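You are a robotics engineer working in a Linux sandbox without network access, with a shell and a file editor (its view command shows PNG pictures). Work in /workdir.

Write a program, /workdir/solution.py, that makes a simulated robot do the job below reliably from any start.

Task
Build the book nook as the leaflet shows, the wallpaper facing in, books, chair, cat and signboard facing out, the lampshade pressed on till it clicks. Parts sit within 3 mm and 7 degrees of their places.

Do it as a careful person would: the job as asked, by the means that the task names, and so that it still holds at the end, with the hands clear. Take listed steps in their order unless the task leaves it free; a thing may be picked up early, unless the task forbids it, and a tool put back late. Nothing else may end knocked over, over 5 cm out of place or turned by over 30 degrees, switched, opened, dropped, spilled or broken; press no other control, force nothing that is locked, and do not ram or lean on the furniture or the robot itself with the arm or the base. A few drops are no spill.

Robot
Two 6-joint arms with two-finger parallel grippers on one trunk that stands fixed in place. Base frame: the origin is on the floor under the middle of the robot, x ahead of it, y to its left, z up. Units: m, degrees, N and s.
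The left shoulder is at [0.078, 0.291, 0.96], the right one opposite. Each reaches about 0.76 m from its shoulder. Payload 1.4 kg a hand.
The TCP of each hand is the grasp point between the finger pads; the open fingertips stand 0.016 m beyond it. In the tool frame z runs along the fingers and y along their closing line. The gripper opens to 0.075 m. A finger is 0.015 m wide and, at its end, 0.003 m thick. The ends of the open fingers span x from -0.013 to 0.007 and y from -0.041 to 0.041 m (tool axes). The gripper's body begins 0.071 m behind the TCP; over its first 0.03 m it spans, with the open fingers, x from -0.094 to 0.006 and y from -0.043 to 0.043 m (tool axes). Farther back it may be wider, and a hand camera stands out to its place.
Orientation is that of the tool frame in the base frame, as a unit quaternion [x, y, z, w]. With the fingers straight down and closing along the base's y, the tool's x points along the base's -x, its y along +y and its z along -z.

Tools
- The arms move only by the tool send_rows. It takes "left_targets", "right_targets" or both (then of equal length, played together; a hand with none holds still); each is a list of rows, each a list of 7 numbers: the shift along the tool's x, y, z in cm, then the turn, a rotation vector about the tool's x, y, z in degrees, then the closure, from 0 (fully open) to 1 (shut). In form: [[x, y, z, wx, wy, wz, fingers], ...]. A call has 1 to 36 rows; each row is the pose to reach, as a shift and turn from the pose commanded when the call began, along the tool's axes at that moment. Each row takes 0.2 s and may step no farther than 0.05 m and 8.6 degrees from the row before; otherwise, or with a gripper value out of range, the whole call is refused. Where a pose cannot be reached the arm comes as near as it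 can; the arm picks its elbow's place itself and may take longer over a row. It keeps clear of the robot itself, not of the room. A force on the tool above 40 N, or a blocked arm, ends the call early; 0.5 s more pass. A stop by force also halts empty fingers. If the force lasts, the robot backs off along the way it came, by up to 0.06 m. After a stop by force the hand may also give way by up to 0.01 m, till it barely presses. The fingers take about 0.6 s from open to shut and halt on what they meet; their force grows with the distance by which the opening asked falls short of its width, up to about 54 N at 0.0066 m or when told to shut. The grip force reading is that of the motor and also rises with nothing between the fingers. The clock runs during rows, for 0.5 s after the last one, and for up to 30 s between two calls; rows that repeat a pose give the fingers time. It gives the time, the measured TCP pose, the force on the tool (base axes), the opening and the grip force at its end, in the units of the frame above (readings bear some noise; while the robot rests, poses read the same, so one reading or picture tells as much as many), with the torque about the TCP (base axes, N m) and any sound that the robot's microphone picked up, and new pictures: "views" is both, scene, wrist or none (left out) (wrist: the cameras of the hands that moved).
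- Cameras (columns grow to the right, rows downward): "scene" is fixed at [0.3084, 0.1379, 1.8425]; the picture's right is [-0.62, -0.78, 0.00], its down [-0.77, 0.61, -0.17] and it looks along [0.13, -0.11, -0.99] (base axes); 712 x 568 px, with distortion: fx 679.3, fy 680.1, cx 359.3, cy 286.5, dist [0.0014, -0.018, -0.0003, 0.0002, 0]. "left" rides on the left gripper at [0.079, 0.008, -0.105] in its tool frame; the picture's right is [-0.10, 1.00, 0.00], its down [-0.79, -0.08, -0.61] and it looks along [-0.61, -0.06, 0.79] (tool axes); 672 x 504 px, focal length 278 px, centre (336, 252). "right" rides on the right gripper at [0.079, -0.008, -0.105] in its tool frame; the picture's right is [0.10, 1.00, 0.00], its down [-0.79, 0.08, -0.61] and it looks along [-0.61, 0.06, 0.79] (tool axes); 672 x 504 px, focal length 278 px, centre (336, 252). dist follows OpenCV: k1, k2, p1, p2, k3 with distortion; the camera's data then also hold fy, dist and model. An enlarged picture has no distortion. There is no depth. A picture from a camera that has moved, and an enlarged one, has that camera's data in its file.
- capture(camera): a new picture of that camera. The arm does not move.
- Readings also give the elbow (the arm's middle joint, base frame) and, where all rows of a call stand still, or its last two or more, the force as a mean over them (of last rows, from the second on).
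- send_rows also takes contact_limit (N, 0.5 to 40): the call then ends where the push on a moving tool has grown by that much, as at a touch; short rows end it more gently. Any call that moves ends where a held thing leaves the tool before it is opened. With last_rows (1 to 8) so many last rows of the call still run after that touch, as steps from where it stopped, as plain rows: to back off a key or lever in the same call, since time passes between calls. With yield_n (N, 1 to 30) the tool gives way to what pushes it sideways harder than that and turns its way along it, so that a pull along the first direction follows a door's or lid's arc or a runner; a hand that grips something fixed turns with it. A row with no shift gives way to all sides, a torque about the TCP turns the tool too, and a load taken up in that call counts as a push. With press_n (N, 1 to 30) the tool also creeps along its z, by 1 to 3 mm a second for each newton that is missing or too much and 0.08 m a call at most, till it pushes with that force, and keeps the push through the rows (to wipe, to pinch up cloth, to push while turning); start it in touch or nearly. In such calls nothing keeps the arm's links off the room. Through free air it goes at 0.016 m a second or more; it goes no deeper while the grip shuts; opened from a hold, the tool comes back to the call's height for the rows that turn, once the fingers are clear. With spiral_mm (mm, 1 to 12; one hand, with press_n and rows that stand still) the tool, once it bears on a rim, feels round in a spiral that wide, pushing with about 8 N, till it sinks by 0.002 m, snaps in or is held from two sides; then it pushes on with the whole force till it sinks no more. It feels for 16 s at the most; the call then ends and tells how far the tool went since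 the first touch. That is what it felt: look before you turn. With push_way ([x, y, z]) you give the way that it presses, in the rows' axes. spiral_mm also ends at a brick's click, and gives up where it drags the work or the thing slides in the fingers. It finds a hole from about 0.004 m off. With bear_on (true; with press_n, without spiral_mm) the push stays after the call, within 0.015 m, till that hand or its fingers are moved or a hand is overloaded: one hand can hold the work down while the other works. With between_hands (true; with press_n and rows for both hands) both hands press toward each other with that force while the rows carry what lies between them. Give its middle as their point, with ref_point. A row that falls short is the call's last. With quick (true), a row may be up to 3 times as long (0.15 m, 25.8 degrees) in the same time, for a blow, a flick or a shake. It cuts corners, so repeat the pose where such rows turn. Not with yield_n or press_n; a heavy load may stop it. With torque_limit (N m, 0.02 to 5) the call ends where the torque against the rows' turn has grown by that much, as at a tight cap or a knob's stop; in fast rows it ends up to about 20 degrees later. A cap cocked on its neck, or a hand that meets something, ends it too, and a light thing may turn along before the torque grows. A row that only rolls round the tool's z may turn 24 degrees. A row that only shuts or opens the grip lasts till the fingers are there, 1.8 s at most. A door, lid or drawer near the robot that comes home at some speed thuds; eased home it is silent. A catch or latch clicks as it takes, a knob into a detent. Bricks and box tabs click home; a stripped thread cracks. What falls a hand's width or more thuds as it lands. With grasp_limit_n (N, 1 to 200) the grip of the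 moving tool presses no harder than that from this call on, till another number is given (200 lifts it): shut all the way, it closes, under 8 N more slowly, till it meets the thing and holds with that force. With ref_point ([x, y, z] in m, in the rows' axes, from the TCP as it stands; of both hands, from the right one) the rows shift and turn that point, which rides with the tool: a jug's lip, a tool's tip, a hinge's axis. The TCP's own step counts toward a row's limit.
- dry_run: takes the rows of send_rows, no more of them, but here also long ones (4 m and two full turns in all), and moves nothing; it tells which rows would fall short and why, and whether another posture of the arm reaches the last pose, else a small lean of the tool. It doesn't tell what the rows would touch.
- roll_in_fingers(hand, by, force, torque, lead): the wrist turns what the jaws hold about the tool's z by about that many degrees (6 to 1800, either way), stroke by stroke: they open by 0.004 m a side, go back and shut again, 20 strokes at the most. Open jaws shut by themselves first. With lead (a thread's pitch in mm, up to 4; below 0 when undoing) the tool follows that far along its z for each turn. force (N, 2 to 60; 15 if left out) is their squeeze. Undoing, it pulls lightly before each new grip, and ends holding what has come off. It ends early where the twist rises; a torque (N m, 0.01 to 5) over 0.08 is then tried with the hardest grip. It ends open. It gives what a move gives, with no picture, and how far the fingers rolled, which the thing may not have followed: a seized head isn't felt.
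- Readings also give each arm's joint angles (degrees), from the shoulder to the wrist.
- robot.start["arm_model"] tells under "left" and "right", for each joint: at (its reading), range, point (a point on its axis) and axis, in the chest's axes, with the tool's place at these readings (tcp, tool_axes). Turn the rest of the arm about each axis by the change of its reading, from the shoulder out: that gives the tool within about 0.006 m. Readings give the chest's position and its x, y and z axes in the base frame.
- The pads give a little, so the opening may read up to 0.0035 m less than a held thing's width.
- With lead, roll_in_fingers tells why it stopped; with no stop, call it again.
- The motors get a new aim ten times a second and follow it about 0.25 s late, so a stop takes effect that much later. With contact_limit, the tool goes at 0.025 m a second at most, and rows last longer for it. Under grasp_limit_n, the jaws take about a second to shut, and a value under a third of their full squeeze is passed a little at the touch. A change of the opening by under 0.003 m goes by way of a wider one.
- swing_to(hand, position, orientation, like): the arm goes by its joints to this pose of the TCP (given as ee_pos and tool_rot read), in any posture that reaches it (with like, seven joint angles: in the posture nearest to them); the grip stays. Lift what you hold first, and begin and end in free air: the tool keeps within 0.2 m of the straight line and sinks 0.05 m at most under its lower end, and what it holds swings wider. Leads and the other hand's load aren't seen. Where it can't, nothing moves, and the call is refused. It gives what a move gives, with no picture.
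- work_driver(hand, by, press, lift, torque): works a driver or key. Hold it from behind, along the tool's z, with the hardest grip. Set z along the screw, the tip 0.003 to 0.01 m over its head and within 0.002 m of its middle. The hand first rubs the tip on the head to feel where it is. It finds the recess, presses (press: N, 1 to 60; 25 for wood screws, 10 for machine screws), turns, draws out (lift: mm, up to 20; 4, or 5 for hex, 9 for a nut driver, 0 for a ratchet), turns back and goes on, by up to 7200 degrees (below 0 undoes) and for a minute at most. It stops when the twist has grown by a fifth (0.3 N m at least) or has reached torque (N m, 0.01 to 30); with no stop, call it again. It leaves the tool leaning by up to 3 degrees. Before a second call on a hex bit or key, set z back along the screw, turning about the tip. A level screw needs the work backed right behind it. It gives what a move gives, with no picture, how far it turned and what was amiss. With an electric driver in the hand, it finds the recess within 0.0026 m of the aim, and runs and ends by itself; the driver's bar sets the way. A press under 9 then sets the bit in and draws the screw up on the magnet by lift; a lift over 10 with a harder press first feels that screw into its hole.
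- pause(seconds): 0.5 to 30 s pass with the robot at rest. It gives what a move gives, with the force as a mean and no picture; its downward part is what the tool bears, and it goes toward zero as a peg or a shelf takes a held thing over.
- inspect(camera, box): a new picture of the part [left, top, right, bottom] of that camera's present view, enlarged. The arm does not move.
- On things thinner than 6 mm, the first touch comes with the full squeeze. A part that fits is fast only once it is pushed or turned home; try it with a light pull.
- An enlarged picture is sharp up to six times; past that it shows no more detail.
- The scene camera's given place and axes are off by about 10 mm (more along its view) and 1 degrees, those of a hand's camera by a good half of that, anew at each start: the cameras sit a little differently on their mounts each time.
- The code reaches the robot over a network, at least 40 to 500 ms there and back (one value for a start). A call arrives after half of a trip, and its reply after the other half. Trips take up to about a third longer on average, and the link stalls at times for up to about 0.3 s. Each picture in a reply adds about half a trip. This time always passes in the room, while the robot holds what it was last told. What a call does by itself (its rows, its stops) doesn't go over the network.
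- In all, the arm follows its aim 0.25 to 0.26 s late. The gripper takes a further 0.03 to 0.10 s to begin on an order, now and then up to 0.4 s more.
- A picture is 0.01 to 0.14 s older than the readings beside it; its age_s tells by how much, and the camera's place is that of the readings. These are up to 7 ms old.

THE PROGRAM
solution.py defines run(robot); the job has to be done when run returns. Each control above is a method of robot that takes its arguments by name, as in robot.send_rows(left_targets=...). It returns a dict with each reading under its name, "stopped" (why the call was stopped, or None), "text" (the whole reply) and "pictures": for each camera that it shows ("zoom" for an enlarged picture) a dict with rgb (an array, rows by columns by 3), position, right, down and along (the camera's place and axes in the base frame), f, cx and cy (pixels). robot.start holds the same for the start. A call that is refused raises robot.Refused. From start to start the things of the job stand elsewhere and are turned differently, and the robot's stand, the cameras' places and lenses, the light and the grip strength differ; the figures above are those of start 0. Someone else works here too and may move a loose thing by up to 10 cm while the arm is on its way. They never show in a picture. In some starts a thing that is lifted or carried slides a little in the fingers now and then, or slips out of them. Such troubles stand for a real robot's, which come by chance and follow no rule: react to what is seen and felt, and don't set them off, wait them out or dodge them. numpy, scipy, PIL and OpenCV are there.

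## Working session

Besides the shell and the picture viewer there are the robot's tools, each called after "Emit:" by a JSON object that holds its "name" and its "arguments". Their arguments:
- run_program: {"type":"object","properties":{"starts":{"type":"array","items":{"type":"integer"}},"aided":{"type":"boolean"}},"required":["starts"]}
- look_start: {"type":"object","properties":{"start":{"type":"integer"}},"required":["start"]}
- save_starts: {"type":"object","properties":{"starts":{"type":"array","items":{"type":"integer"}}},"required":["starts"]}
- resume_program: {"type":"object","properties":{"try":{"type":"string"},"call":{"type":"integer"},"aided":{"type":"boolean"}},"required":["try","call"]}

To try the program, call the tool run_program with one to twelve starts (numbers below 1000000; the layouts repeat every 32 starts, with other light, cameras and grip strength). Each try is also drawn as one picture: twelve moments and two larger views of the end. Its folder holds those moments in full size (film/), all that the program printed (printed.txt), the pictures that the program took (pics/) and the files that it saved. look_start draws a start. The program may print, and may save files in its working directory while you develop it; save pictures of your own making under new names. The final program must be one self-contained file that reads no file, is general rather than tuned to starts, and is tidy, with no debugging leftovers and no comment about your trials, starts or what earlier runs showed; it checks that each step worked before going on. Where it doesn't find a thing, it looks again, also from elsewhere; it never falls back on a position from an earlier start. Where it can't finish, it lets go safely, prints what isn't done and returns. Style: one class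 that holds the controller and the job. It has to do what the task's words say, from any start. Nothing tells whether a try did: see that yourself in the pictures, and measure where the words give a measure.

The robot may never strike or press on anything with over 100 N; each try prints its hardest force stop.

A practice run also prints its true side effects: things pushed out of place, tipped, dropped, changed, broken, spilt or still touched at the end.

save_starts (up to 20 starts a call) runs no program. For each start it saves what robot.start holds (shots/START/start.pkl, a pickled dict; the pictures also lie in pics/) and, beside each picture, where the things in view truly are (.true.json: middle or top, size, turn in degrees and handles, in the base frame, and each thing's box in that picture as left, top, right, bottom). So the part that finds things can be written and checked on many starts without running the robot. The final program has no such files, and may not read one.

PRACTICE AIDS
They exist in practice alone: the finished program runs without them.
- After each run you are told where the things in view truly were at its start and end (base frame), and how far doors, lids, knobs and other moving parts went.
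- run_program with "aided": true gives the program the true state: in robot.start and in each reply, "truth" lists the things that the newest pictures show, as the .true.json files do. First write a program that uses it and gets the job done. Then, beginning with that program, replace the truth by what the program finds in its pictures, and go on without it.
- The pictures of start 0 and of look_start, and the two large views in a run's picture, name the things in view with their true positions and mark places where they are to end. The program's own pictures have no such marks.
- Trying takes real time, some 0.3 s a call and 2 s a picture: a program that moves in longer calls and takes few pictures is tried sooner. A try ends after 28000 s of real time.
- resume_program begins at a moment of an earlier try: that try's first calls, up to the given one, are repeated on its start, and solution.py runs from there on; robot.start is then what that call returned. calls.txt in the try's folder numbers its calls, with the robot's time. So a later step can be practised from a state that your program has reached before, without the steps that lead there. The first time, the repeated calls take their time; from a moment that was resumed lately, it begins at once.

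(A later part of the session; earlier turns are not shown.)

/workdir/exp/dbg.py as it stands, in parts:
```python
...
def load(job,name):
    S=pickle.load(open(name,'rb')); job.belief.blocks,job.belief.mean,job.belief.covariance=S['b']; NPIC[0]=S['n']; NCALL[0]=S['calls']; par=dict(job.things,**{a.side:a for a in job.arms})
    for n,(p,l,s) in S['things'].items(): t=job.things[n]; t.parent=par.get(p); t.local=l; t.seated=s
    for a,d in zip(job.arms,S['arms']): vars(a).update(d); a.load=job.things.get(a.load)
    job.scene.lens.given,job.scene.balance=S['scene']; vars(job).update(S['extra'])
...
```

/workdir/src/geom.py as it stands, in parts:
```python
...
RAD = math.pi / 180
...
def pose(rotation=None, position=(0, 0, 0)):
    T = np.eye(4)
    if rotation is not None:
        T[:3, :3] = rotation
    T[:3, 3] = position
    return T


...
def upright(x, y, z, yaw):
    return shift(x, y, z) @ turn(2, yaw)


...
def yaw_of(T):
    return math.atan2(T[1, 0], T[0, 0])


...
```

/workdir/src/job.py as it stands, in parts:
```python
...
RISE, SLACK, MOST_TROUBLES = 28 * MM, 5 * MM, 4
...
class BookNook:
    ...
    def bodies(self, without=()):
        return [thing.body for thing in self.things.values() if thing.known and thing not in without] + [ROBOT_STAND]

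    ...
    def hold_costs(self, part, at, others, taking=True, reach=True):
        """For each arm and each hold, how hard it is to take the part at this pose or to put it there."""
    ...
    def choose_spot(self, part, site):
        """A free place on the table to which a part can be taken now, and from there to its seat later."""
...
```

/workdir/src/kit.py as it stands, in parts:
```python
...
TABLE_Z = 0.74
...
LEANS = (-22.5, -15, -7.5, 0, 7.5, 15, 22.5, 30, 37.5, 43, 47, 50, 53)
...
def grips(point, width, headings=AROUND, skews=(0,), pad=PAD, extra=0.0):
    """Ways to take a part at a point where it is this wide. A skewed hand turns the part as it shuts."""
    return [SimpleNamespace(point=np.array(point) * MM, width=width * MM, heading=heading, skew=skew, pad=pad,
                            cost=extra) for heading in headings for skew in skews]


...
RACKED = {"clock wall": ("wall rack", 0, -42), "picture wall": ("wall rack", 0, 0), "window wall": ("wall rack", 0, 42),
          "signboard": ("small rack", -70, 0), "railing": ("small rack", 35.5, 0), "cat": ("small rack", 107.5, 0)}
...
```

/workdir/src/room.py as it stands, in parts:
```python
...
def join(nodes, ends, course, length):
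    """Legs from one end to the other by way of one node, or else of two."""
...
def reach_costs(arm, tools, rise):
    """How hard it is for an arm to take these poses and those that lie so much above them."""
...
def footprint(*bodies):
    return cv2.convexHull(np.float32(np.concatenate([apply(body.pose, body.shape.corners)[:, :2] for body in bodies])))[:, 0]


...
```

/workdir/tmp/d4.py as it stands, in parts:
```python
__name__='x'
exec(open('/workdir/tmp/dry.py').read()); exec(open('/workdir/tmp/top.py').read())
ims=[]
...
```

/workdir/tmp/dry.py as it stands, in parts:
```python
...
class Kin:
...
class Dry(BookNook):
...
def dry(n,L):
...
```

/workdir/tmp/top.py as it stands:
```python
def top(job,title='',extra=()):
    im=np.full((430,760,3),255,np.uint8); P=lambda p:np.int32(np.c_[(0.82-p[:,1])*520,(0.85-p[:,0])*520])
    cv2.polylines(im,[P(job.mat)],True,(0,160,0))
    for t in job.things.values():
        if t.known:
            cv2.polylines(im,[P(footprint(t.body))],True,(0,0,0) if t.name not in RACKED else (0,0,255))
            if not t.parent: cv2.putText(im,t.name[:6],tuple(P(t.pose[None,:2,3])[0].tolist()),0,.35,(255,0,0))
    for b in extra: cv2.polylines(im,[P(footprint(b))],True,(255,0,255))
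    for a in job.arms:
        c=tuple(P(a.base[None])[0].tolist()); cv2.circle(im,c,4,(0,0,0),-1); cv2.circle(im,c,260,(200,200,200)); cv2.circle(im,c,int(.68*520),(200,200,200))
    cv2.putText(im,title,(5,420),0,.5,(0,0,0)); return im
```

```bash
cd /workdir; sed -n '/get_to_know ok/,$p' runs/017_start33/log.txt | grep -v "fit p" | cut -c1-190 | head -150
```

```text
get_to_know ok
left offsets [ 0.8  0.1 -0.4  2.4 -0.2 -1.4] sag [-0.1  3.3  3.7] backlash [-0.11 -0.01 -0.03] eye [-1.8 -3.4  4.7 -0.2  0.1 -0.2] lag [-0.02  0.05 -0.27  0.12 -0.11  0.04] fric [0.2 0.7 0.7
right offsets [ 0.5  0.1 -0.6  1.5  0.3 -0.6] sag [0.2 1.8 2.2] backlash [-0.06  0.04 -0.01] eye [ 2.3  2.1 -9.1 -0.3 -0.2 -0.1] lag [-0.08  0.1   0.09  0.   -0.05 -0.06] fric [0.3 0.6 0.6 0
> examine armchair t123 c52 cpu51
    recognise armchair 1.51 [ 536.4 -157.3  740.   114.4]
> examine blue shelf t134 c54 cpu53
    recognise blue shelf 1.3 [ 422.4 -262.5  740.   -72.7]
    books p37 0.0297 -1
> examine green shelf t138 c56 cpu54
    recognise green shelf 1.46 [ 642.7 -390.9  740.   -79.1]
    books p38 0.287 -1
> examine red shelf t143 c58 cpu55
    recognise red shelf 1.25 [ 543.5 -264.5  740.   -81.3]
    books p39 0.0203 -1
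> examine teapot t148 c60 cpu57
    recognise teapot 0.842 [ 487.7 -347.1  740.  -164.6]
!! TROUBLE the teapot is not where it was t152 c62 p40
> review t157 c63 cpu60
    recognise teapot 1.23 [ 487.9 -341.8  740.  -159.6]
  > explore [] t164 c66 cpu66
> examine teapot t164 c66 cpu66
    recognise teapot 0.893 [ 486.8 -344.8  740.  -160.6]
!! TROUBLE the teapot is not where it was t176 c68 p43
> review t181 c69 cpu70
    recognise teapot 1.25 [ 488.2 -342.   740.  -156.9]
  > explore [] t187 c72 cpu77
> examine teapot t187 c72 cpu77
    recognise teapot 1.03 [ 485.2 -344.3  740.  -163.1]
> slide wall rack [607.8 224.6 755.  -91.5] [587.8 254.6 755.  -31.5] t201 c74 cpu89
  > take left clock wall lean 37.5 head 0 skew 13 [565.9 225.6 755.  -91.5] t201 c74 cpu89
  > let_go t237 c84 cpu90
> take left front beam lean 7.5 head 180 skew 0 [377.2 -29.3 740.   90.8] t241 c88 cpu92
> set_down [370. 190. 740.  90.] t254 c96 cpu92
  > let_go t259 c98 cpu93
> take left back beam lean 15 head 180 skew 0 [456.2 -37.9 740.   91.5] t263 c102 cpu93
> set_down [520. 400. 740.   0.] t274 c110 cpu94
  > let_go t283 c112 cpu94
> slide floor [ 579.7  -17.6  755.  -174. ] [420.  -30.  755.1 -84. ] t286 c116 cpu95
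  > take right floor lean 30 head 193 skew 0 [ 579.7  -17.6  755.  -174. ] t286 c116 cpu95
      call 125 stopped in row 1 (right hand): the held thing left the tool; the commanded pose is now the measured one ['stopped in row 1 (right hand): the held thing left the tool; the comm
!! TROUBLE the fingers missed the floor t311 c127 p60
> review t313 c128 cpu95
  > explore [] t321 c131 cpu97
> slide floor [ 579.6  -17.9  755.  -174. ] [420.  -30.  755.1 -84. ] t321 c131 cpu97
  > take right floor lean 30 head 193 skew 0 [ 579.6  -17.9  755.  -174. ] t321 c131 cpu97
  > let_go t345 c141 cpu98
> take right red shelf lean 15 head 180 skew 0 [ 544.8 -263.8  740.1   98.6] t349 c145 cpu100
> mount red shelf gap 19.4 in hand [  -3.1    0.2  -29.   -23.     0.1 -178.5] t365 c153 cpu100
    look p69 red shelf before [ 0.5 -0.1 19.1 -0.3 -0.   0.2] after [ 0.8 -1.4 18.2 -0.2 -0.3  0.3] F [-4.5 -4.1 -0.1]
    look p70 red shelf before [ 1.   1.3  8.3  0.1 -0.  -0.3] after [ 0.7  0.7  8.3  0.3 -0.1  0.1] F [0.1 0.8 1.7]
    look p71 red shelf before [ 2.6 -0.2  3.6 -0.1 -0.2 -0.2] after [ 1.5 -0.8  4.5  0.1 -0.2  0.1] F [-3.1 -2.9  4.9]
    look p72 red shelf before [ 0.5 -2.   5.3 -0.3 -0.1  0.1] after [ 1.5 -2.6  4.6 -0.3 -0.2  0.3] F [-4.  -3.4  1.2]
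    look p73 red shelf before [ 0.4 -0.3  6.3 -0.1  0.1  0. ] after [-0.  -1.1  5.9 -0.1  0.1  0.4] F [-4.  -3.6 -0.2]
    look p74 red shelf before [ 0.7 -1.3  3.7 -0.3 -0.1 -0.1] after [ 0.3 -1.3  4.4 -0.1 -0.   0.2] F [0.3 0.1 6.3]
    look p75 red shelf before [-0.8  0.8 10.2  0.1  0.1  0.1] after [-0.1  0.6 10.   0.1  0.1  0.2] F [-0.3 -0.4  1.4]
    look p76 red shelf before [ 0.8  3.5 11.   0.7  0.4 -0.1] after [ 1.5  3.  10.9  0.7  0.3  0.1] F [0.8 0.8 0.9]
    look p77 red shelf before [ 0.2 -0.9  7.8 -0.1  0.1  0.2] after [ 0.3 -1.5  7.6 -0.1  0.1  0.4] F [-1.5 -0.6  0.6]
    look p78 red shelf before [-0.1 -0.7 -0.7 -0.1  0.1  0.2] after [ 0.36 -0.16 -0.09  0.04  0.11  0.31] F [-0.6  0.6  4.6]
  > let_go t401 c178 cpu108
    APPROVE p79 red shelf True [ 0.34 -0.08 -0.01  0.01 -0.02  0.26]
> take right green shelf lean 47 head 0 skew 13 [ 642.7 -387.6  740.   -79.2] t407 c182 cpu112
> set_down [ 520. -290.  740.    0.] t424 c190 cpu113
  > let_go t430 c192 cpu113
> take right green shelf lean 15 head 90 skew 0 [ 520.2 -289.1  740.1    0.2] t434 c196 cpu113
> mount green shelf gap 55.1 in hand [ -3.7   0.  -29.9 -12.8  12.4 -89.4] t446 c203 cpu114
    look p87 green shelf before [ 0.2 -0.9 16.8 -0.2 -0.3  0. ] after [-0.2 -1.7 15.9 -0.2 -0.5  0.4] F [-5.9 -4.9 -0.2]
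    look p88 green shelf before [ 0.2  0.1  5.4 -0.1  0.1 -0.2] after [ 0.2  0.1  5.3 -0.1  0.1 -0.1] F [1.  0.8 1.7]
    look p89 green shelf before [ 1.5 -0.4 -0.9 -0.4 -0.1 -0.1] after [ 0.5 -0.5 -0.3 -0.3 -0.  -0. ] F [4.  4.2 6. ]
  > let_go t455 c209 cpu116
    APPROVE p90 green shelf True [ 0.34 -0.23 -0.02 -0.42  0.13  0.06]
> take right blue shelf lean 22.5 head 180 skew 0 [ 421.3 -260.8  740.   107.4] t460 c213 cpu117
> mount blue shelf gap 19.1 in hand [  -6.3   -0.   -29.9  -34.7   -0.1 -176.4] t471 c220 cpu117
    look p94 blue shelf before [ 0.3 -1.  18.  -0.   0.1 -0.1] after [ 1.1 -1.1 17.7 -0.1 -0.3 -0. ] F [-6.1 -4.9 -0.9]
    look p95 blue shelf before [ 0.2  0.4  8.4  0.2 -0.1 -0. ] after [ 0.1 -0.2  8.6  0.1 -0.1  0.1] F [-0.6  0.8  1.1]
    look p96 blue shelf before [ 1.2 -1.3  3.7 -0.2 -0.3 -0. ] after [ 1.1 -1.7  4.4 -0.2 -0.3  0.1] F [4.8 3.3 7.8]
    look p97 blue shelf before [ 1.  -0.7  5.7 -0.3 -0.  -0.2] after [ 0.6 -1.6  5.3 -0.4 -0.1  0.1] F [-2.7 -2.   1.1]
    look p98 blue shelf before [0.1 0.9 8.3 0.2 0.  0. ] after [ 0.   0.3  8.1  0.2 -0.   0.1] F [1.1 0.1 1.2]
    look p99 blue shelf before [ 0.1 -1.  -0.2 -0.2 -0.1  0.1] after [ 0.9 -0.6  0.1 -0.  -0.2  0.1] F [5.  3.  6.6]
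  > let_go t493 c234 cpu122
    APPROVE p100 blue shelf True [ 0.41 -0.41 -0.01  0.19  0.08  0.02]
> take right pot plant lean 22.5 head 345 skew 0 [ 556.4 -362.9  740.    -0.1] t498 c238 cpu123
> mount pot plant gap 16 in hand [ -3.3   0.  -23.9   2.9  22.3  14.8] t510 c245 cpu124
    look p104 pot plant before [ 0.7 -0.  19.3  0.1 -0.3 -0. ] after [ 0.9 -1.  18.8  1.4 -0.4  0.2] F [-5.8 -4.4  0.4]
    look p105 pot plant before [ 0.   0.4  7.7  0.1  0.  -0.2] after [ 0.5  0.2  7.5  0.6  0.  -0.1] F [-1.5 -2.  -0.8]
    look p106 pot plant before [ 1.3 -0.6  0.7  0.1 -0.1 -0.1] after [ 0.6 -0.7  1.2  0.2  0.  -0. ] F [2.6 1.6 4. ]
  > let_go t520 c251 cpu126
    APPROVE p107 pot plant True [ 0.03  0.22  0.02 -0.03 -0.34  0.  ]
> take right lamp stand lean 15 head 15 skew 0 [ 437.2 -178.8  740.     0. ] t525 c255 cpu127
> mount lamp stand gap 10.6 in hand [ -7.1  -0.1 -48.3  -2.   15.  -14.8] t534 c262 cpu128
    look p111 lamp stand before [ 0.1 -0.1 17.2 -0.1 -0.4  0. ] after [ 0.4 -0.1 17.2 -0.3 -0.5  0.1] F [-9.  -5.9  0. ]
    look p112 lamp stand before [-1.3  0.1  8.4 -0.1 -0.1  0.2] after [-1.3  0.1  8.3 -0.1  0.   0.2] F [1.4 1.  1.7]
    look p113 lamp stand before [ 0.1 -2.3  3.9 -0.5 -0.1  0. ] after [-0.4 -2.1  4.4 -0.5 -0.   0.1] F [0.3 0.6 8.2]
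    look p114 lamp stand before [-0.3 -0.   8.6 -0.1 -0.1  0. ] after [-0.2 -0.1  8.4 -0.1 -0.1  0.1] F [ 0.9 -0.2  2.1]
    look p115 lamp stand before [ 0.1 -2.   3.6 -0.3 -0.2  0.1] after [ 0.4 -1.6  4.4 -0.2 -0.2  0. ] F [4.8 2.5 8.3]
    look p116 lamp stand before [ 1.  -1.9  7.  -0.1  0.  -0.1] after [-0.1 -2.2  6.8 -0.1  0.1  0. ] F [-0.7  0.   1.5]
    look p117 lamp stand before [ 0.3 -3.5  3.9 -0.3  0.1 -0. ] after [ 0.2 -3.1  4.4 -0.2  0.1  0. ] F [4.3 2.3 8.2]
    look p118 lamp stand before [-1.8  1.4  7.2 -0.1  0.   0.2] after [-1.2  1.6  7.  -0.1 -0.   0.1] F [-3.3 -1.6  0.6]
    look p119 lamp stand before [-0.3  2.   3.5  0.  -0.  -0. ] after [-1.5  2.3  4.4  0.1  0.   0.1] F [0.5 0.7 7.6]
    look p120 lamp stand before [-0.3 -0.1  7.8  0.1  0.   0.1] after [-0.1  0.4  7.9  0.1  0.   0. ] F [0.7 0.1 2.4]
    look p121 lamp stand before [ 0.5 -0.6 -0.7 -0.1 -0.1  0. ] after [ 0.26 -0.33  0.02 -0.06 -0.02 -0.03] F [1.9 1.7 3.9]
  > let_go t566 c288 cpu135
    APPROVE p122 lamp stand True [ 0.29 -0.18 -0.01 -0.24 -0.09 -0.  ]
> take right lampshade lean 30 head 15 skew 0 [ 634.9 -198.6  740.     0. ] t572 c292 cpu136
> mount lampshade gap 24.6 in hand [ -3.7   0.1 -20.3  -4.1  30.4 -14.7] t582 c300 cpu137
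    look p126 lampshade before [-0.4  1.5 22.1  0.2 -0.1 -0. ] after [-0.2  0.9 20.8 -0.1 -0.3  0.1] F [ 4.7  1.5 -0.2]
    look p127 lampshade before [-0.  -1.6  6.3 -0.2 -0.1  0. ] after [-0.1 -1.2  6.3 -0.4 -0.1  0. ] F [0.5 1.  1.4]
      call 307 None ['heard: snap']
!! TROUBLE the floor plate is not where it was t599 c310 p128
> review t602 c311 cpu139
    recognise floor 1.54 [424.4 -31.7 755.  -84.9]
  > explore [] t610 c314 cpu143
> mount lampshade gap 24.6 in hand [ -3.9   0.1 -20.5  -4.2  30.8 -14.8] t610 c314 cpu143
    look p131 lampshade before [ 0.7 -2.  17.1 -0.7 -0.5 -0.1] after [ 0.9 -1.6 16.6 -0.7 -0.6 -0. ] F [-1.5 -1.9  0.9]
    look p132 lampshade before [-1.   0.2  6.1 -0.1  0.   0.1] after [-1.1  0.5  5.7 -0.2  0.   0.1] F [1.5 2.4 1.5]
!! TROUBLE the floor plate is not where it was t634 c324 p133
Traceback (most recent call last):
  File "solution.py", line 2289, in run
    try: _run(robot)
         ~~~~^^^^^^^
  File "solution.py", line 1955, in run
    BookNook(robot).build()
    ~~~~~~~~~~~~~~~~~~~~~^^
  File "solution.py", line 1946, in build
    self.step()
    ~~~~~~~~~^^
  File "solution.py", line 2199, in <lambda>
    old=getattr(BookNook,name); setattr(BookNook,name,lambda *a,**k:f(old,*a,**k))
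                                                                    ~^^^^^^^^^^^^
  File "solution.py", line 2263, in _
    save(self,f's{NCALL[0]:04d}.pkl'); return old(self)
                                              ~~~^^^^^^
  File "solution.py", line 1909, in step
    return self.mount(part.parent, part)
           ~~~~~~~~~~^^^^^^^^^^^^^^^^^^^
  File "solution.py", line 2199, in <lambda>
    old=getattr(BookNook,name); setattr(BookNook,name,lambda *a,**k:f(old,*a,**k))
                                                                    ~^^^^^^^^^^^^
  File "solution.py", line 2228, in _
    try: return old(self,*a,**k)
                ~~~^^^^^^^^^^^^^
  File "solution.py", line 1862, in mount
    self.look(arm, part)
    ~~~~~~~~~^^^^^^^^^^^
  File "solution.py", line 2199, in <lambda>
    old=getattr(BookNook,name); setattr(BookNook,name,lambda *a,**k:f(old,*a,**k))
                                                                    ~^^^^^^^^^^^^
  File "solution.py", line 2242, in _
    before=miss(self,part); old(self,arm,part); log('    look',f'p{NPIC[0]}',part.name,'before',before,'after',miss(self,part),'F',np.array(arm.reply[arm.side+'_force']))
                            ~~~^^^^^^^^^^^^^^^
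  File "solution.py", line 1699, in look
```

```bash
cd /workdir && for s in 32 38 43; do echo "== $s"; sed -n '/get_to_know ok/,/^Traceback/p' runs/017_start$s/log.txt | grep -v "fit p\|look p\|let_go\|explore \[\]\|offsets\|> review\|> examine" | cut -c1-125 | head -48; done; sed -n 300,308p runs/017_start33/calls.txt | cut -c1-200
```

```text
== 32
get_to_know ok
    recognise armchair 1.38 [ 450.4 -189.4  740.  -161.2]
    recognise blue shelf 1.43 [501.5 -85.6 740.  -80.1]
    books p35 0.345 -1
    recognise green shelf 1.4 [416.7 -42.7 740.   50.8]
    books p36 0.256 -1
    recognise red shelf 1.31 [686.5  19.  740.  -60.2]
    books p37 0.27 -1
    recognise teapot 1.1 [665.5 112.6 740.  173.7]
> slide wall rack [ 570.2  314.9  755.  -101.2] [550.2 344.9 755.  -56.2] t225 c68 cpu68
  > take left clock wall lean 0 head 0 skew 0 [ 529.   323.   755.  -101.2] t225 c68 cpu69
> take left back beam lean 15 head 180 skew 0 [447.9 119.3 739.9  90.6] t291 c87 cpu73
> set_down [460. 610. 740.  30.] t305 c94 cpu74
> slide floor [559.3 118.  755.1 -86.5] [500.  120.  754.9 -86.6] t321 c100 cpu75
  > take left floor lean 15 head 67.4 skew 0 [559.3 118.  755.1 -86.5] t321 c100 cpu75
> take left teapot lean 37.5 head 165 skew 0 [665.6 115.4 740.  173.7] t350 c115 cpu78
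!! TROUBLE the teapot is not where it was t356 c117 p54
    recognise teapot 1.35 [663.6 111.  740.  169. ]
    recognise teapot 1.1 [668.5 116.9 740.  175.2]
!! TROUBLE the red shelf is out of reach t386 c125 p57
!! TROUBLE the red shelf is out of reach t405 c129 p58
!! TROUBLE the red shelf is out of reach t405 c130 p59
!! TROUBLE the red shelf is out of reach t405 c131 p60
Traceback (most recent call last):
== 38
get_to_know ok
    recognise armchair 1.49 [ 520.8 -153.6  740.  -107.2]
    recognise blue shelf 1.21 [568.5 -15.7 740.    7. ]
    books p35 0.387 -1
    recognise green shelf 1.48 [676.2  -7.9 740.  143.6]
    books p36 0.014 1
    recognise red shelf 1.41 [ 651.4 -168.5  740.   -17.5]
    books p37 0.216 -1
    recognise teapot 0.86 [ 468.4  -99.2  740.  -175.9]
!! TROUBLE the teapot is not where it was t173 c63 p38
    recognise teapot 1.4 [ 465.3  -92.6  740.  -162.7]
    recognise teapot 1.1 [ 462.8  -98.2  740.  -163.5]
> slide wall rack [578.4 405.1 754.9 -65.8] [578.4 375.1 754.9 -20.8] t205 c71 cpu69
  > take left clock wall lean 22.5 head 0 skew 0 [540.  387.9 754.9 -65.8] t205 c71 cpu69
> take left front beam lean 22.5 head 180 skew 0 [451.7 141.7 740.   92.4] t239 c82 cpu71
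> set_down [460. 670. 740.  30.] t254 c90 cpu72
> slide floor [ 569.1  139.1  754.8 -102. ] [500.  120.  754.9 -90. ] t268 c96 cpu72
  > take left floor lean 15 head 67.4 skew 0 [ 569.1  139.1  754.8 -102. ] t268 c96 cpu72
> take right red shelf lean 37.5 head 0 skew 0 [ 652.1 -166.8  740.   -17.6] t294 c110 cpu76
> set_down [400. -80. 740.  30.] t319 c118 cpu77
> take left red shelf lean 15 head 0 skew 0 [396.  -80.6 740.   30.3] t331 c124 cpu77
> mount red shelf gap 19.1 in hand [ -5.7   0.1 -34.5   1.   14.9   0.2] t356 c133 cpu78
    APPROVE p67 red shelf True [-0.31 -0.18 -0.04  0.16 -0.02 -0.01]
> take right green shelf lean 47 head 270 skew -13 [673.8 -10.  740.  143.5] t384 c149 cpu84
> set_down [370. -50. 740.  90.] t415 c160 cpu85
> take left green shelf lean 0 head 180 skew 0 [368.2 -50.7 740.2  90.8] t428 c166 cpu86
> mount green shelf gap 19.2 in hand [   1.6   -0.   -29.3    0.5    0.2 -179.8] t453 c175 cpu87
    APPROVE p80 green shelf True [-0.3  -0.05  0.    0.16  0.08 -0.1 ]
> take left blue shelf lean 37.5 head 0 skew 0 [569.2 -14.5 739.9   7. ] t485 c191 cpu93
> mount blue shelf gap 19.1 in hand [-13.4   0.2 -27.8   0.1  38.1   0.1] t499 c199 cpu93
    APPROVE p88 blue shelf True [ 0.18 -0.47 -0.    0.33  0.07 -0.14]
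> take left pot plant lean 50 head 315 skew 0 [692.9 146.7 740.    0.1] t522 c212 cpu97
!! TROUBLE the pot plant is not where it was t528 c214 p89
    recognise pot plant 1.48 [692.7 146.4 740.    0. ]
> take left pot plant lean 50 head 315 skew 0 [692.6 146.4 740.    0. ] t540 c219 cpu102
> mount pot plant gap 15.8 in hand [-11.2   0.  -18.3  19.8  47.7  42. ] t561 c227 cpu103
!! TROUBLE the floor plate is not where it was t566 c229 p95
    recognise floor 1.55 [499.9 119.8 755.  -90.3]
> mount pot plant gap 15.8 in hand [-11.2   0.  -18.3  19.8  47.7  42. ] t576 c233 cpu107
!! TROUBLE the floor plate is not where it was t589 c235 p98
    recognise floor 1.54 [499.8 119.8 755.  -90.3]
> mount pot plant gap 15.8 in hand [-11.2   0.  -18.3  19.8  47.7  42. ] t599 c239 cpu113
!! TROUBLE the floor plate is not where it was t612 c241 p101
Traceback (most recent call last):
== 43
get_to_know ok
      send right 42 q [ 25.4  64.4  46.   30.3 -23.2 -27.2] aim-q [ 0.2  1.6 -2.2  1.  -0.6 -0.3] tcp [603.6   9.7 836.3]
    recognise armchair 1.42 [683.3  66.9 740.   -6. ]
    recognise blue shelf 1.23 [ 518.3 -175.3  740.   -78. ]
    books p35 0.0128 -1
    recognise green shelf 1.44 [ 685.5  172.4  740.  -116.2]
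    books p36 0.269 -1
    recognise red shelf 1.31 [673.1 286.  740.  -84.7]
    books p37 0.0188 -1
    recognise teapot 0.957 [ 462.2 -193.7  740.   -59.1]
> slide wall rack [541.3 304.2 755.  -95.5] [541.3 424.2 755.  -20.5] t176 c63 cpu66
  > take left clock wall lean 15 head 0 skew 0 [499.5 308.2 755.  -95.5] t176 c63 cpu66
> take left front beam lean 15 head 180 skew 0 [398.  114.4 740.1  83.4] t226 c78 cpu69
> set_down [460. 610. 740.  30.] t238 c85 cpu70
> take left back beam lean 15 head 180 skew 0 [452.4 113.8 740.   90. ] t252 c91 cpu71
> set_down [520. 580. 740.  30.] t266 c98 cpu72
> slide floor [553.7 108.9 755.3 -91.5] [ 440.   120.   755.3 -103.6] t281 c104 cpu73
  > take left floor lean 15 head 67.4 skew 0 [553.7 108.9 755.3 -91.5] t281 c104 cpu73
      call 112 stopped in row 8 (left hand): the held thing left the tool; the commanded pose is now the measured one ['stopp
!! TROUBLE the floor left the hand t297 c112 p53
      send left 5 q [-22.7  53.7  68.6  39.3  -0.2   3.2] aim-q [ 0.1 -2.3  0.1 -0.2  0.   0.1] tcp [529.1 110.5 794.1]
    recognise floor 1.58 [544.9 112.3 755.  -91.6]
> slide floor [544.8 112.4 755.2 -91.6] [ 440.   120.   755.3 -103.6] t308 c117 cpu77
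  > take left floor lean 15 head 67.4 skew 0 [544.8 112.4 755.2 -91.6] t308 c117 cpu77
> take left red shelf lean 37.5 head 270 skew 0 [673.5 287.2 740.   95.4] t336 c131 cpu80
> set_down [580. 160. 740.  30.] t349 c139 cpu81
> take left red shelf lean 22.5 head 0 skew 0 [577.2 161.  739.9  29.8] t360 c145 cpu82
> mount red shelf gap 19.1 in hand [ -6.8  -1.  -30.9  -1.4  22.6  -0.2] t373 c153 cpu83
    APPROVE p73 red shelf True [ 0.12 -0.26  0.02  0.07  0.27  0.14]
> take left green shelf lean 43 head 90 skew 0 [ 685.2  174.9  740.  -116. ] t396 c168 cpu87
> mount green shelf gap 55.3 in hand [-13.8  -0.4 -26.8 -33.9  33.6 -85.5] t410 c176 cpu89
    APPROVE p80 green shelf True [-0.49 -0.45 -0.07  0.23 -0.03 -0.09]
> take right blue shelf lean 43 head 180 skew 0 [ 518.8 -172.   739.9  101.8] t425 c186 cpu92
> mount blue shelf gap 19 in hand [-11.7   0.1 -22.2  66.6  -0.4 167.2] t447 c195 cpu94
      send right 7 q [ 41.8  58.   48.8  33.5 -24.7 -28.7] aim-q [-0.  -0.1 -3.3  2.2 -0.   0.2] tcp [483.3 143.9 879.1]
    APPROVE p89 blue shelf True [ 0.44  0.32 -0.03 -0.08 -0.08  0.15]
> take left pot plant lean 7.5 head 285 skew 0 [455.    2.8 740.   -0.1] t473 c211 cpu98
> mount pot plant gap 15.9 in hand [  2.3  -0.  -22.3   4.6   6.   74.9] t501 c222 cpu99
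    APPROVE p96 pot plant True [-0.19 -0.03 -0.01 -0.36 -0.02 -0.  ]
> take right lamp stand lean 22.5 head 15 skew 0 [ 593.3 -201.8  740.    -0. ] t516 c232 cpu101
> mount lamp stand gap 10.6 in hand [-13.3   0.2 -47.2  -3.   22.9 -14.9] t538 c240 cpu102
    APPROVE p106 lamp stand True [ 0.18 -0.05 -0.03 -0.09 -0.18 -0.  ]
> take right lampshade lean 30 head 15 skew 0 [610.3 -76.3 740.   -0. ] t564 c258 cpu108
> mount lampshade gap 24.3 in hand [ -2.2   0.2 -20.9  -3.6  29.8 -14.4] t576 c265 cpu109
      call 277 None ['heard: snap']
      call 280 stopped in row 12 (right hand): the arm was blocked; the commanded pose is now the measured one ['stopped in r
!! TROUBLE the right arm stopped: stopped in row 12 (right hand): the arm was blocked; the commanded pose is now the measured
> mount lampshade gap 24.3 in hand [ -2.6   0.2 -20.9  -3.6  30.5 -14.3] t615 c285 cpu115
300 582.2 s inspect
301 585.9 s send_rows
302 586.0 s inspect
303 588.4 s send_rows
304 588.5 s inspect
305 590.7 s send_rows
306 592.1 s send_rows
307 593.8 s send_rows
308 596.0 s send_rows
```

```bash
cd /workdir && cat tmp/mont.py; grep -h "fit p128 \|fit p133 " runs/017_start33/log.txt | cut -c1-150; grep -h "fit p95 \|fit p89 " runs/017_start38/log.txt | cut -c1-150;  grep -h "fit p54 " runs/017_start32/log.txt | cut -c1-150; python3 -c "
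import sys; sys.path.insert(0,'tmp')
import cv2,numpy as np
fs=['33/p128','38/p095','38/p089','33/p040','32/p054','33/p060']
ims=[cv2.resize(cv2.imread(f'runs/017_start{f}.jpg'),(560,420),interpolation=cv2.INTER_AREA) for f in fs]
cv2.imwrite('tmp/a.png',np.vstack([np.hstack(ims[:3]),np.hstack(ims[3:])]))"
```

```text
import sys, cv2, numpy as np
def mont(files, out, cols=3, scale=1.0, label=True):
    ims=[]
    for f in files:
        im=cv2.imread(f) if isinstance(f,str) else f
        if scale!=1: im=cv2.resize(im,None,fx=scale,fy=scale,interpolation=cv2.INTER_AREA)
        im=im.copy()
        if label and isinstance(f,str): cv2.putText(im,f.split('/')[-1][:-4],(5,16),0,0.5,(0,255,255),1)
        ims.append(im)
    h=max(i.shape[0] for i in ims); w=max(i.shape[1] for i in ims)
    cols=min(cols,len(ims)); rows=-(-len(ims)//cols)
    o=np.zeros((rows*h,cols*w,3),np.uint8)
    for k,i in enumerate(ims): o[k//cols*h:k//cols*h+i.shape[0],k%cols*w:k%cols*w+i.shape[1]]=i
    cv2.imwrite(out,o)
if __name__=='__main__':
    mont(sys.argv[3:],'/workdir/tmp/a.png',int(sys.argv[1]),float(sys.argv[2]))
      fit p128 r floor 0.08 n342 d [-0.03 -0.23 -0.41 -0.03 -0.07  0.08] sd [1.1 1.3 1.1 0.2 0.1 0.3] 0.2s
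      fit p128 r floor 0.13 n312 d [ 5.5 -7.  -1.4 -0.2 -0.1  0.4] sd [4.1 4.2 1.1 0.2 0.1 2. ] 0.2s
      fit p128 r floor 0.59 n306 d [ 12.6 -16.2  -3.3  -0.7  -0.2  -6.5] sd [20.  20.   1.1  0.2  0.1  6. ] 0.3s
      fit p133 r floor 0.07 n341 d [-0.8 -0.8 -0.7 -0.1 -0.   0. ] sd [1.1 1.3 1.1 0.2 0.1 0.3] 0.2s
      fit p133 r floor 0.15 n312 d [ 4.9 -9.2  0.1 -0.  -0.   0.4] sd [4.1 4.2 1.1 0.2 0.1 2. ] 0.2s
      fit p133 r floor 0.59 n302 d [ 11.3 -15.8  -3.5  -0.7  -0.3  -6.7] sd [20.  20.   1.1  0.2  0.1  6. ] 0.5s
      fit p89 l pot plant 0.59 n201 d [ 0.4 -2.8  0.6 -0.2 -0.1 -0.2] sd [1.2 1.4 1.7 0.1 0.3 0.2] 0.2s
      fit p89 l pot plant 0.59 n201 d [ 0.5 -2.8  0.5 -0.1 -0.  -0.1] sd [5.1 5.2 1.7 0.1 0.3 0.2] 0.1s
      fit p95 l floor 0.00 n4 d [0. 0. 0. 0. 0. 0.] sd [1.3 1.5 1.3 0.2 0.2 0.2] 0.0s
      fit p95 l floor 0.00 n4 d [0. 0. 0. 0. 0. 0.] sd [4.2 4.3 1.3 0.2 0.2 2. ] 0.0s
      fit p95 l floor 0.00 n4 d [0. 0. 0. 0. 0. 0.] sd [20.  20.1  1.3  0.2  0.2  6. ] 0.0s
      fit p54 l teapot 0.36 n168 d [1.1 4.  0.5 0.  0.  1.1] sd [2.1 2.9 1.7 0.2 0.2 0.7] 0.1s
      fit p54 l teapot 0.36 n170 d [2.6 3.6 1.2 0.  0.2 4.9] sd [5.4 5.8 1.7 0.2 0.2 4.1] 0.1s
```

View /workdir/tmp/a.png

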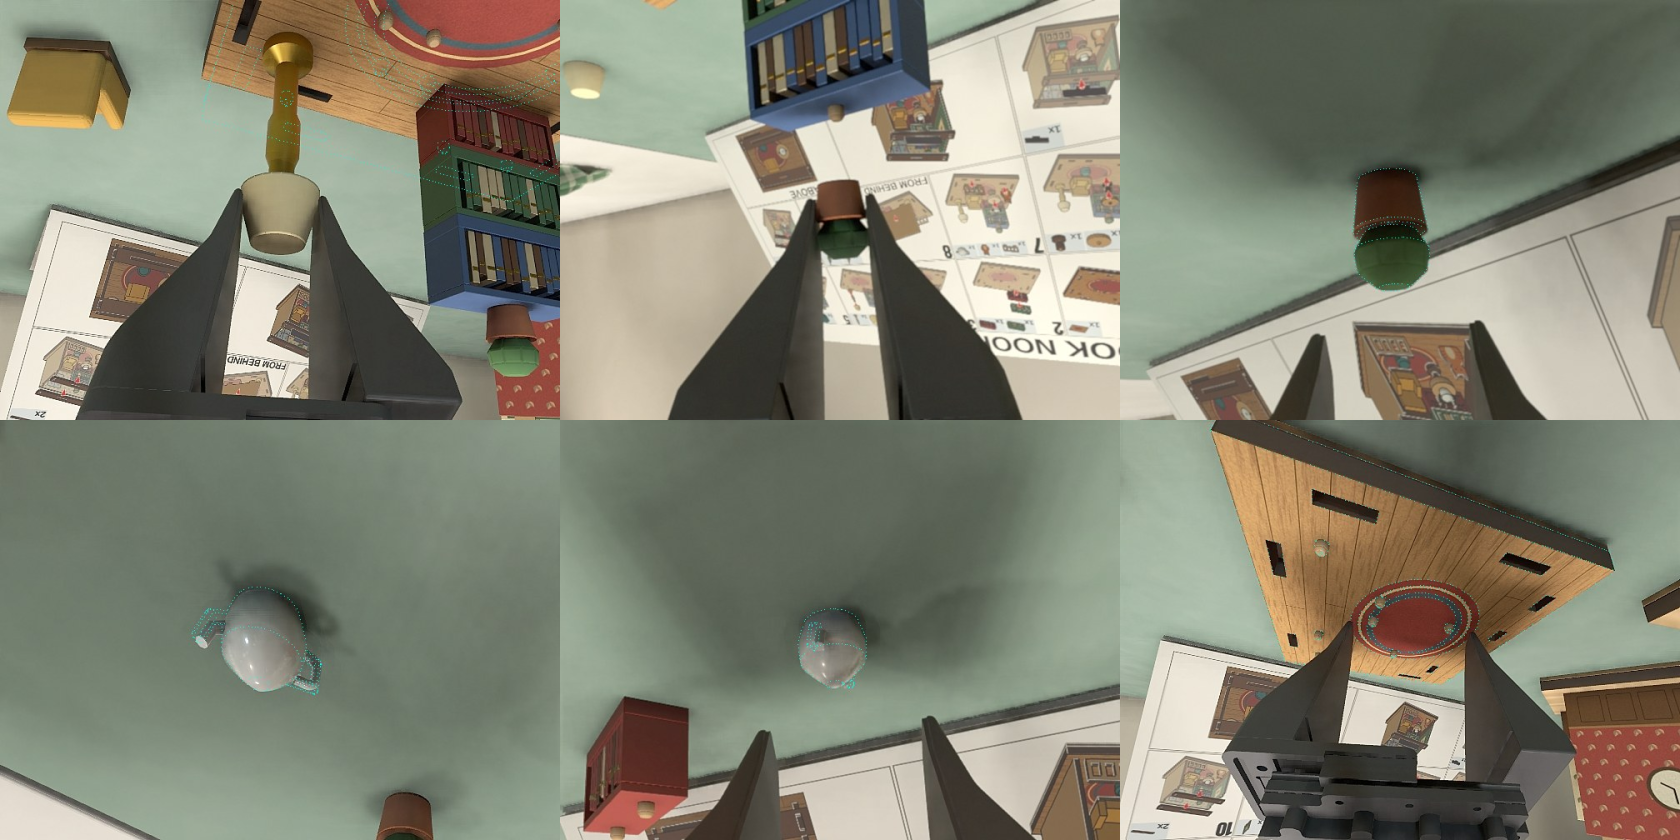

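```bash
cd /workdir && ls runs/017_start32/*.pkl | tr '\n' ' '; cat tmp/d4.py | head -30; cat > tmp/st.py <<'EOF'
# load a saved state into a dry job
exec(open('/workdir/tmp/dry.py').read().split("if __name__")[0])
def state(f,n=0):
    job=Dry(Kin(n)); job.pics=0; job.line=[]
    S=pickle.load(open(f,'rb')); job.belief.blocks,job.belief.mean,job.belief.covariance=S['b']; par=dict(job.things,**{a.side:a for a in job.arms})
    for n,(p,l,s) in S['things'].items(): t=job.things[n]; t.parent=par.get(p); t.local=l; t.seated=s
    for a,d in zip(job.arms,S['arms']): vars(a).update(d); a.load=job.things.get(a.load); a.friction=a.friction*0; a.lag=a.lag*0
    job.scene.lens.given,job.scene.balance=S['scene']; vars(job).update(S['extra']); return job
def top(job,out='/workdir/tmp/a.png'):
    im=np.full((650,1200,3),255,np.uint8); P=lambda p:np.int32(np.c_[(0.7-p[:,1])*1000,(0.85-p[:,0])*1000])
    cv2.polylines(im,[P(job.mat)],True,(0,160,0))
    for t in job.things.values():
        if t.known: o=P(footprint(t.body)); cv2.polylines(im,[o],True,(0,0,0)); cv2.putText(im,t.name[:9],tuple(o.mean(0).astype(int)),0,.35,(0,0,200))
    cv2.imwrite(out,im); return im
EOF
cat > tmp/x.py <<'EOF'
exec(open('/workdir/tmp/st.py').read())
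job=state('/workdir/runs/017_start32/s0125.pkl'); top(job); p=job.things['red shelf']; k=p.kind
print(job.ready,p.pose[:3,3],yaw_of(p.pose)/RAD)
r=np.array([reach_costs(a,p.pose@k.holds,RISE) for a in job.arms]); c=job.hold_costs(p,p.pose,job.bodies([p]))
for s,i in zip(*np.nonzero(np.isfinite(r))): print(s,k.grips[i].heading,k.grips[i].skew,LEANS[i%13],f'{r[s,i]:.1f} {c[s,i]:.1f}',end=' | ')
print(job.choose_spot(p,job.floor.pose)[0])
EOF
python3 tmp/x.py
```

```text
runs/017_start32/end.pkl runs/017_start32/fits.pkl runs/017_start32/last.pkl runs/017_start32/s0050.pkl runs/017_start32/s0053.pkl runs/017_start32/s0057.pkl runs/017_start32/s0059.pkl runs/017_start32/s0063.pkl runs/017_start32/s0068.pkl runs/017_start32/s0087.pkl runs/017_start32/s0100.pkl runs/017_start32/s0115.pkl runs/017_start32/s0122.pkl runs/017_start32/s0125.pkl runs/017_start32/s0129.pkl runs/017_start32/s0130.pkl runs/017_start32/s0131.pkl __name__='x'
exec(open('/workdir/tmp/dry.py').read()); exec(open('/workdir/tmp/top.py').read())
ims=[]
for n in map(int,sys.argv[1:]):
    try: job,r=dry(n,layout(n))
    except Exception as e: print(e); continue
    print(r); ims.append(top(job,r))
    part=next((p for p in job.parts if not p.seated),None)
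    if part:
        k=part.kind
        for nm,c in (('take',job.hold_costs(part,part.pose,job.bodies([part]))),('take reach',job.hold_costs(part,part.pose,[ROBOT_STAND])),('put',job.hold_costs(part,job.seat(part),job.bodies([part]),False))):
            for side in (0,1): print(nm,side,[(k.grips[i].heading,round(k.grips[i].point[0]*1e3),LEANS[i%len(LEANS)],round(c[side,i],1)) for i in np.flatnonzero(np.isfinite(c[side])&k.square&(np.array([g.point[0] for g in k.grips])==0))])
mont(ims,'/workdir/tmp/a.png',2)
True [0.69 0.02 0.74] -60.04487798609644
0 0 13 53 1.3 inf | 0 0 26 50 1.1 inf | 0 0 26 53 0.3 inf | 0 90 -26 53 2.1 inf | 1 90 0 53 1.7 inf | inf
```

View /workdir/tmp/a.png

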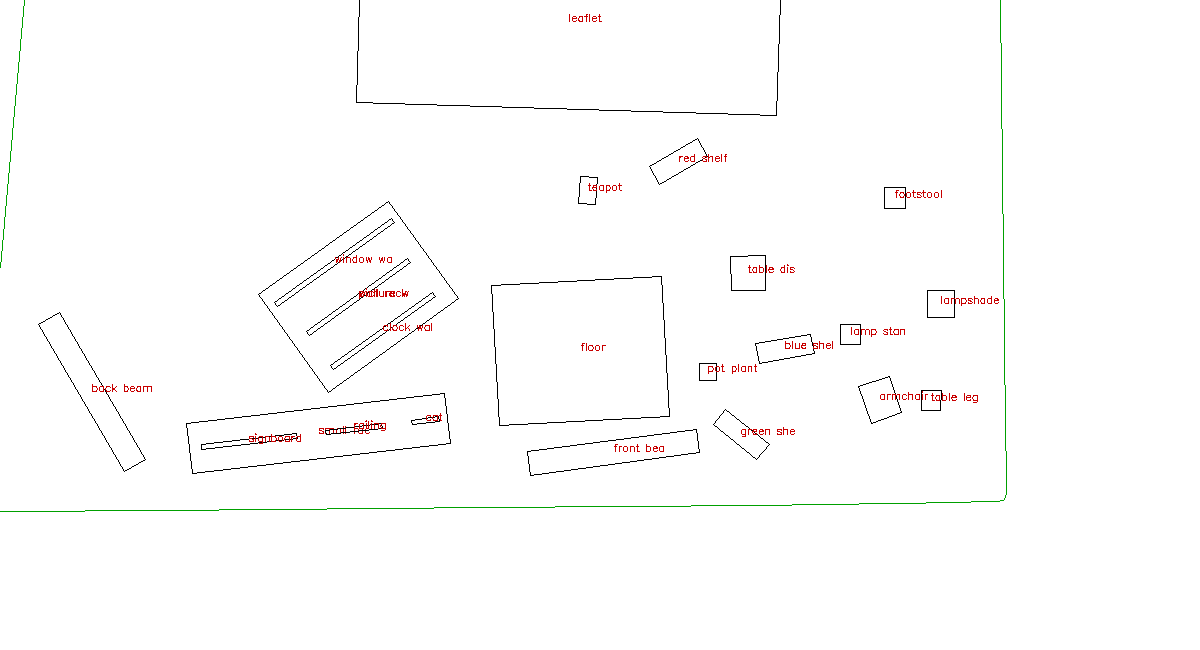

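```bash
cd /workdir && cat > tmp/x.py <<'EOF'
exec(open('/workdir/tmp/st.py').read())
job=Dry(Kin(0))
for n in range(32,44):
    L=pickle.load(open(f'/workdir/tmp/lay{n}.pkl','rb'))['poses']; out=[]
    for name,T in L.items():
        p=job.things[name]
        if p in job.parts and name not in RACKED:
            d=min(math.dist(T[:2,3],a.base[:2]) for a in job.arms)
            if d>.61: out.append(f'{name[:9]}({T[0,3]:.2f},{T[1,3]:.2f}) d{d:.3f} c{job.hold_costs(p,upright(*T[:2,3],TABLE_Z,yaw_of(T)),[]).min():.1f}')
    print(n,len(L),'; '.join(out))
for p in job.parts:
    if p.name not in RACKED:
        r=[]
        for yaw in (0,45,90):
            ds=np.arange(.6,.76,.005); ok=[np.isfinite(job.hold_costs(p,upright(.06+d,.3,TABLE_Z,yaw*RAD),[])[0].min()) for d in ds[::1]] if p.kind.symmetry or yaw==0 else [False]*len(ds)
            r.append(round(ds[np.flatnonzero(ok)[-1]],3) if any(ok) else 0)
        print(p.name,*r,end=' | ')
EOF
python3 tmp/x.py
```

```text
32 23 red shelf(0.69,0.01) d0.691 c3.7; teapot(0.67,0.10) d0.638 c0.8
33 23 
34 23 green she(0.71,-0.31) d0.649 c1.0; table dis(0.68,-0.04) d0.674 c1.7
35 23 teapot(0.61,0.01) d0.618 c0.6
36 17 
37 4 pot plant(0.69,-0.37) d0.629 c0.7
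38 23 red shelf(0.66,-0.15) d0.615 c0.9; green she(0.68,0.00) d0.685 c2.0; pot plant(0.69,0.16) d0.648 c0.8
39 2 
40 23 table leg(0.74,-0.27) d0.684 c1.8; teapot(0.65,-0.03) d0.645 c0.8
41 23 
42 13 pot plant(0.63,0.07) d0.613 c0.6
43 23 red shelf(0.67,0.29) d0.612 c0.7; green she(0.68,0.18) d0.635 c1.0; armchair(0.68,0.07) d0.665 c1.9
red shelf 0.705 0.695 0.705 | green shelf 0.705 0.695 0.705 | blue shelf 0.705 0.695 0.705 | pot plant 0.695 0 0 | lamp stand 0.705 0 0 | lampshade 0.695 0 0 | armchair 0.695 0.695 0.705 | footstool 0.695 0 0 | table leg 0.705 0 0 | table disc 0.695 0 0 | teapot 0.695 0.695 0.645 | back beam 0.695 0.645 0 | front beam 0.695 0.645 0 | 
```

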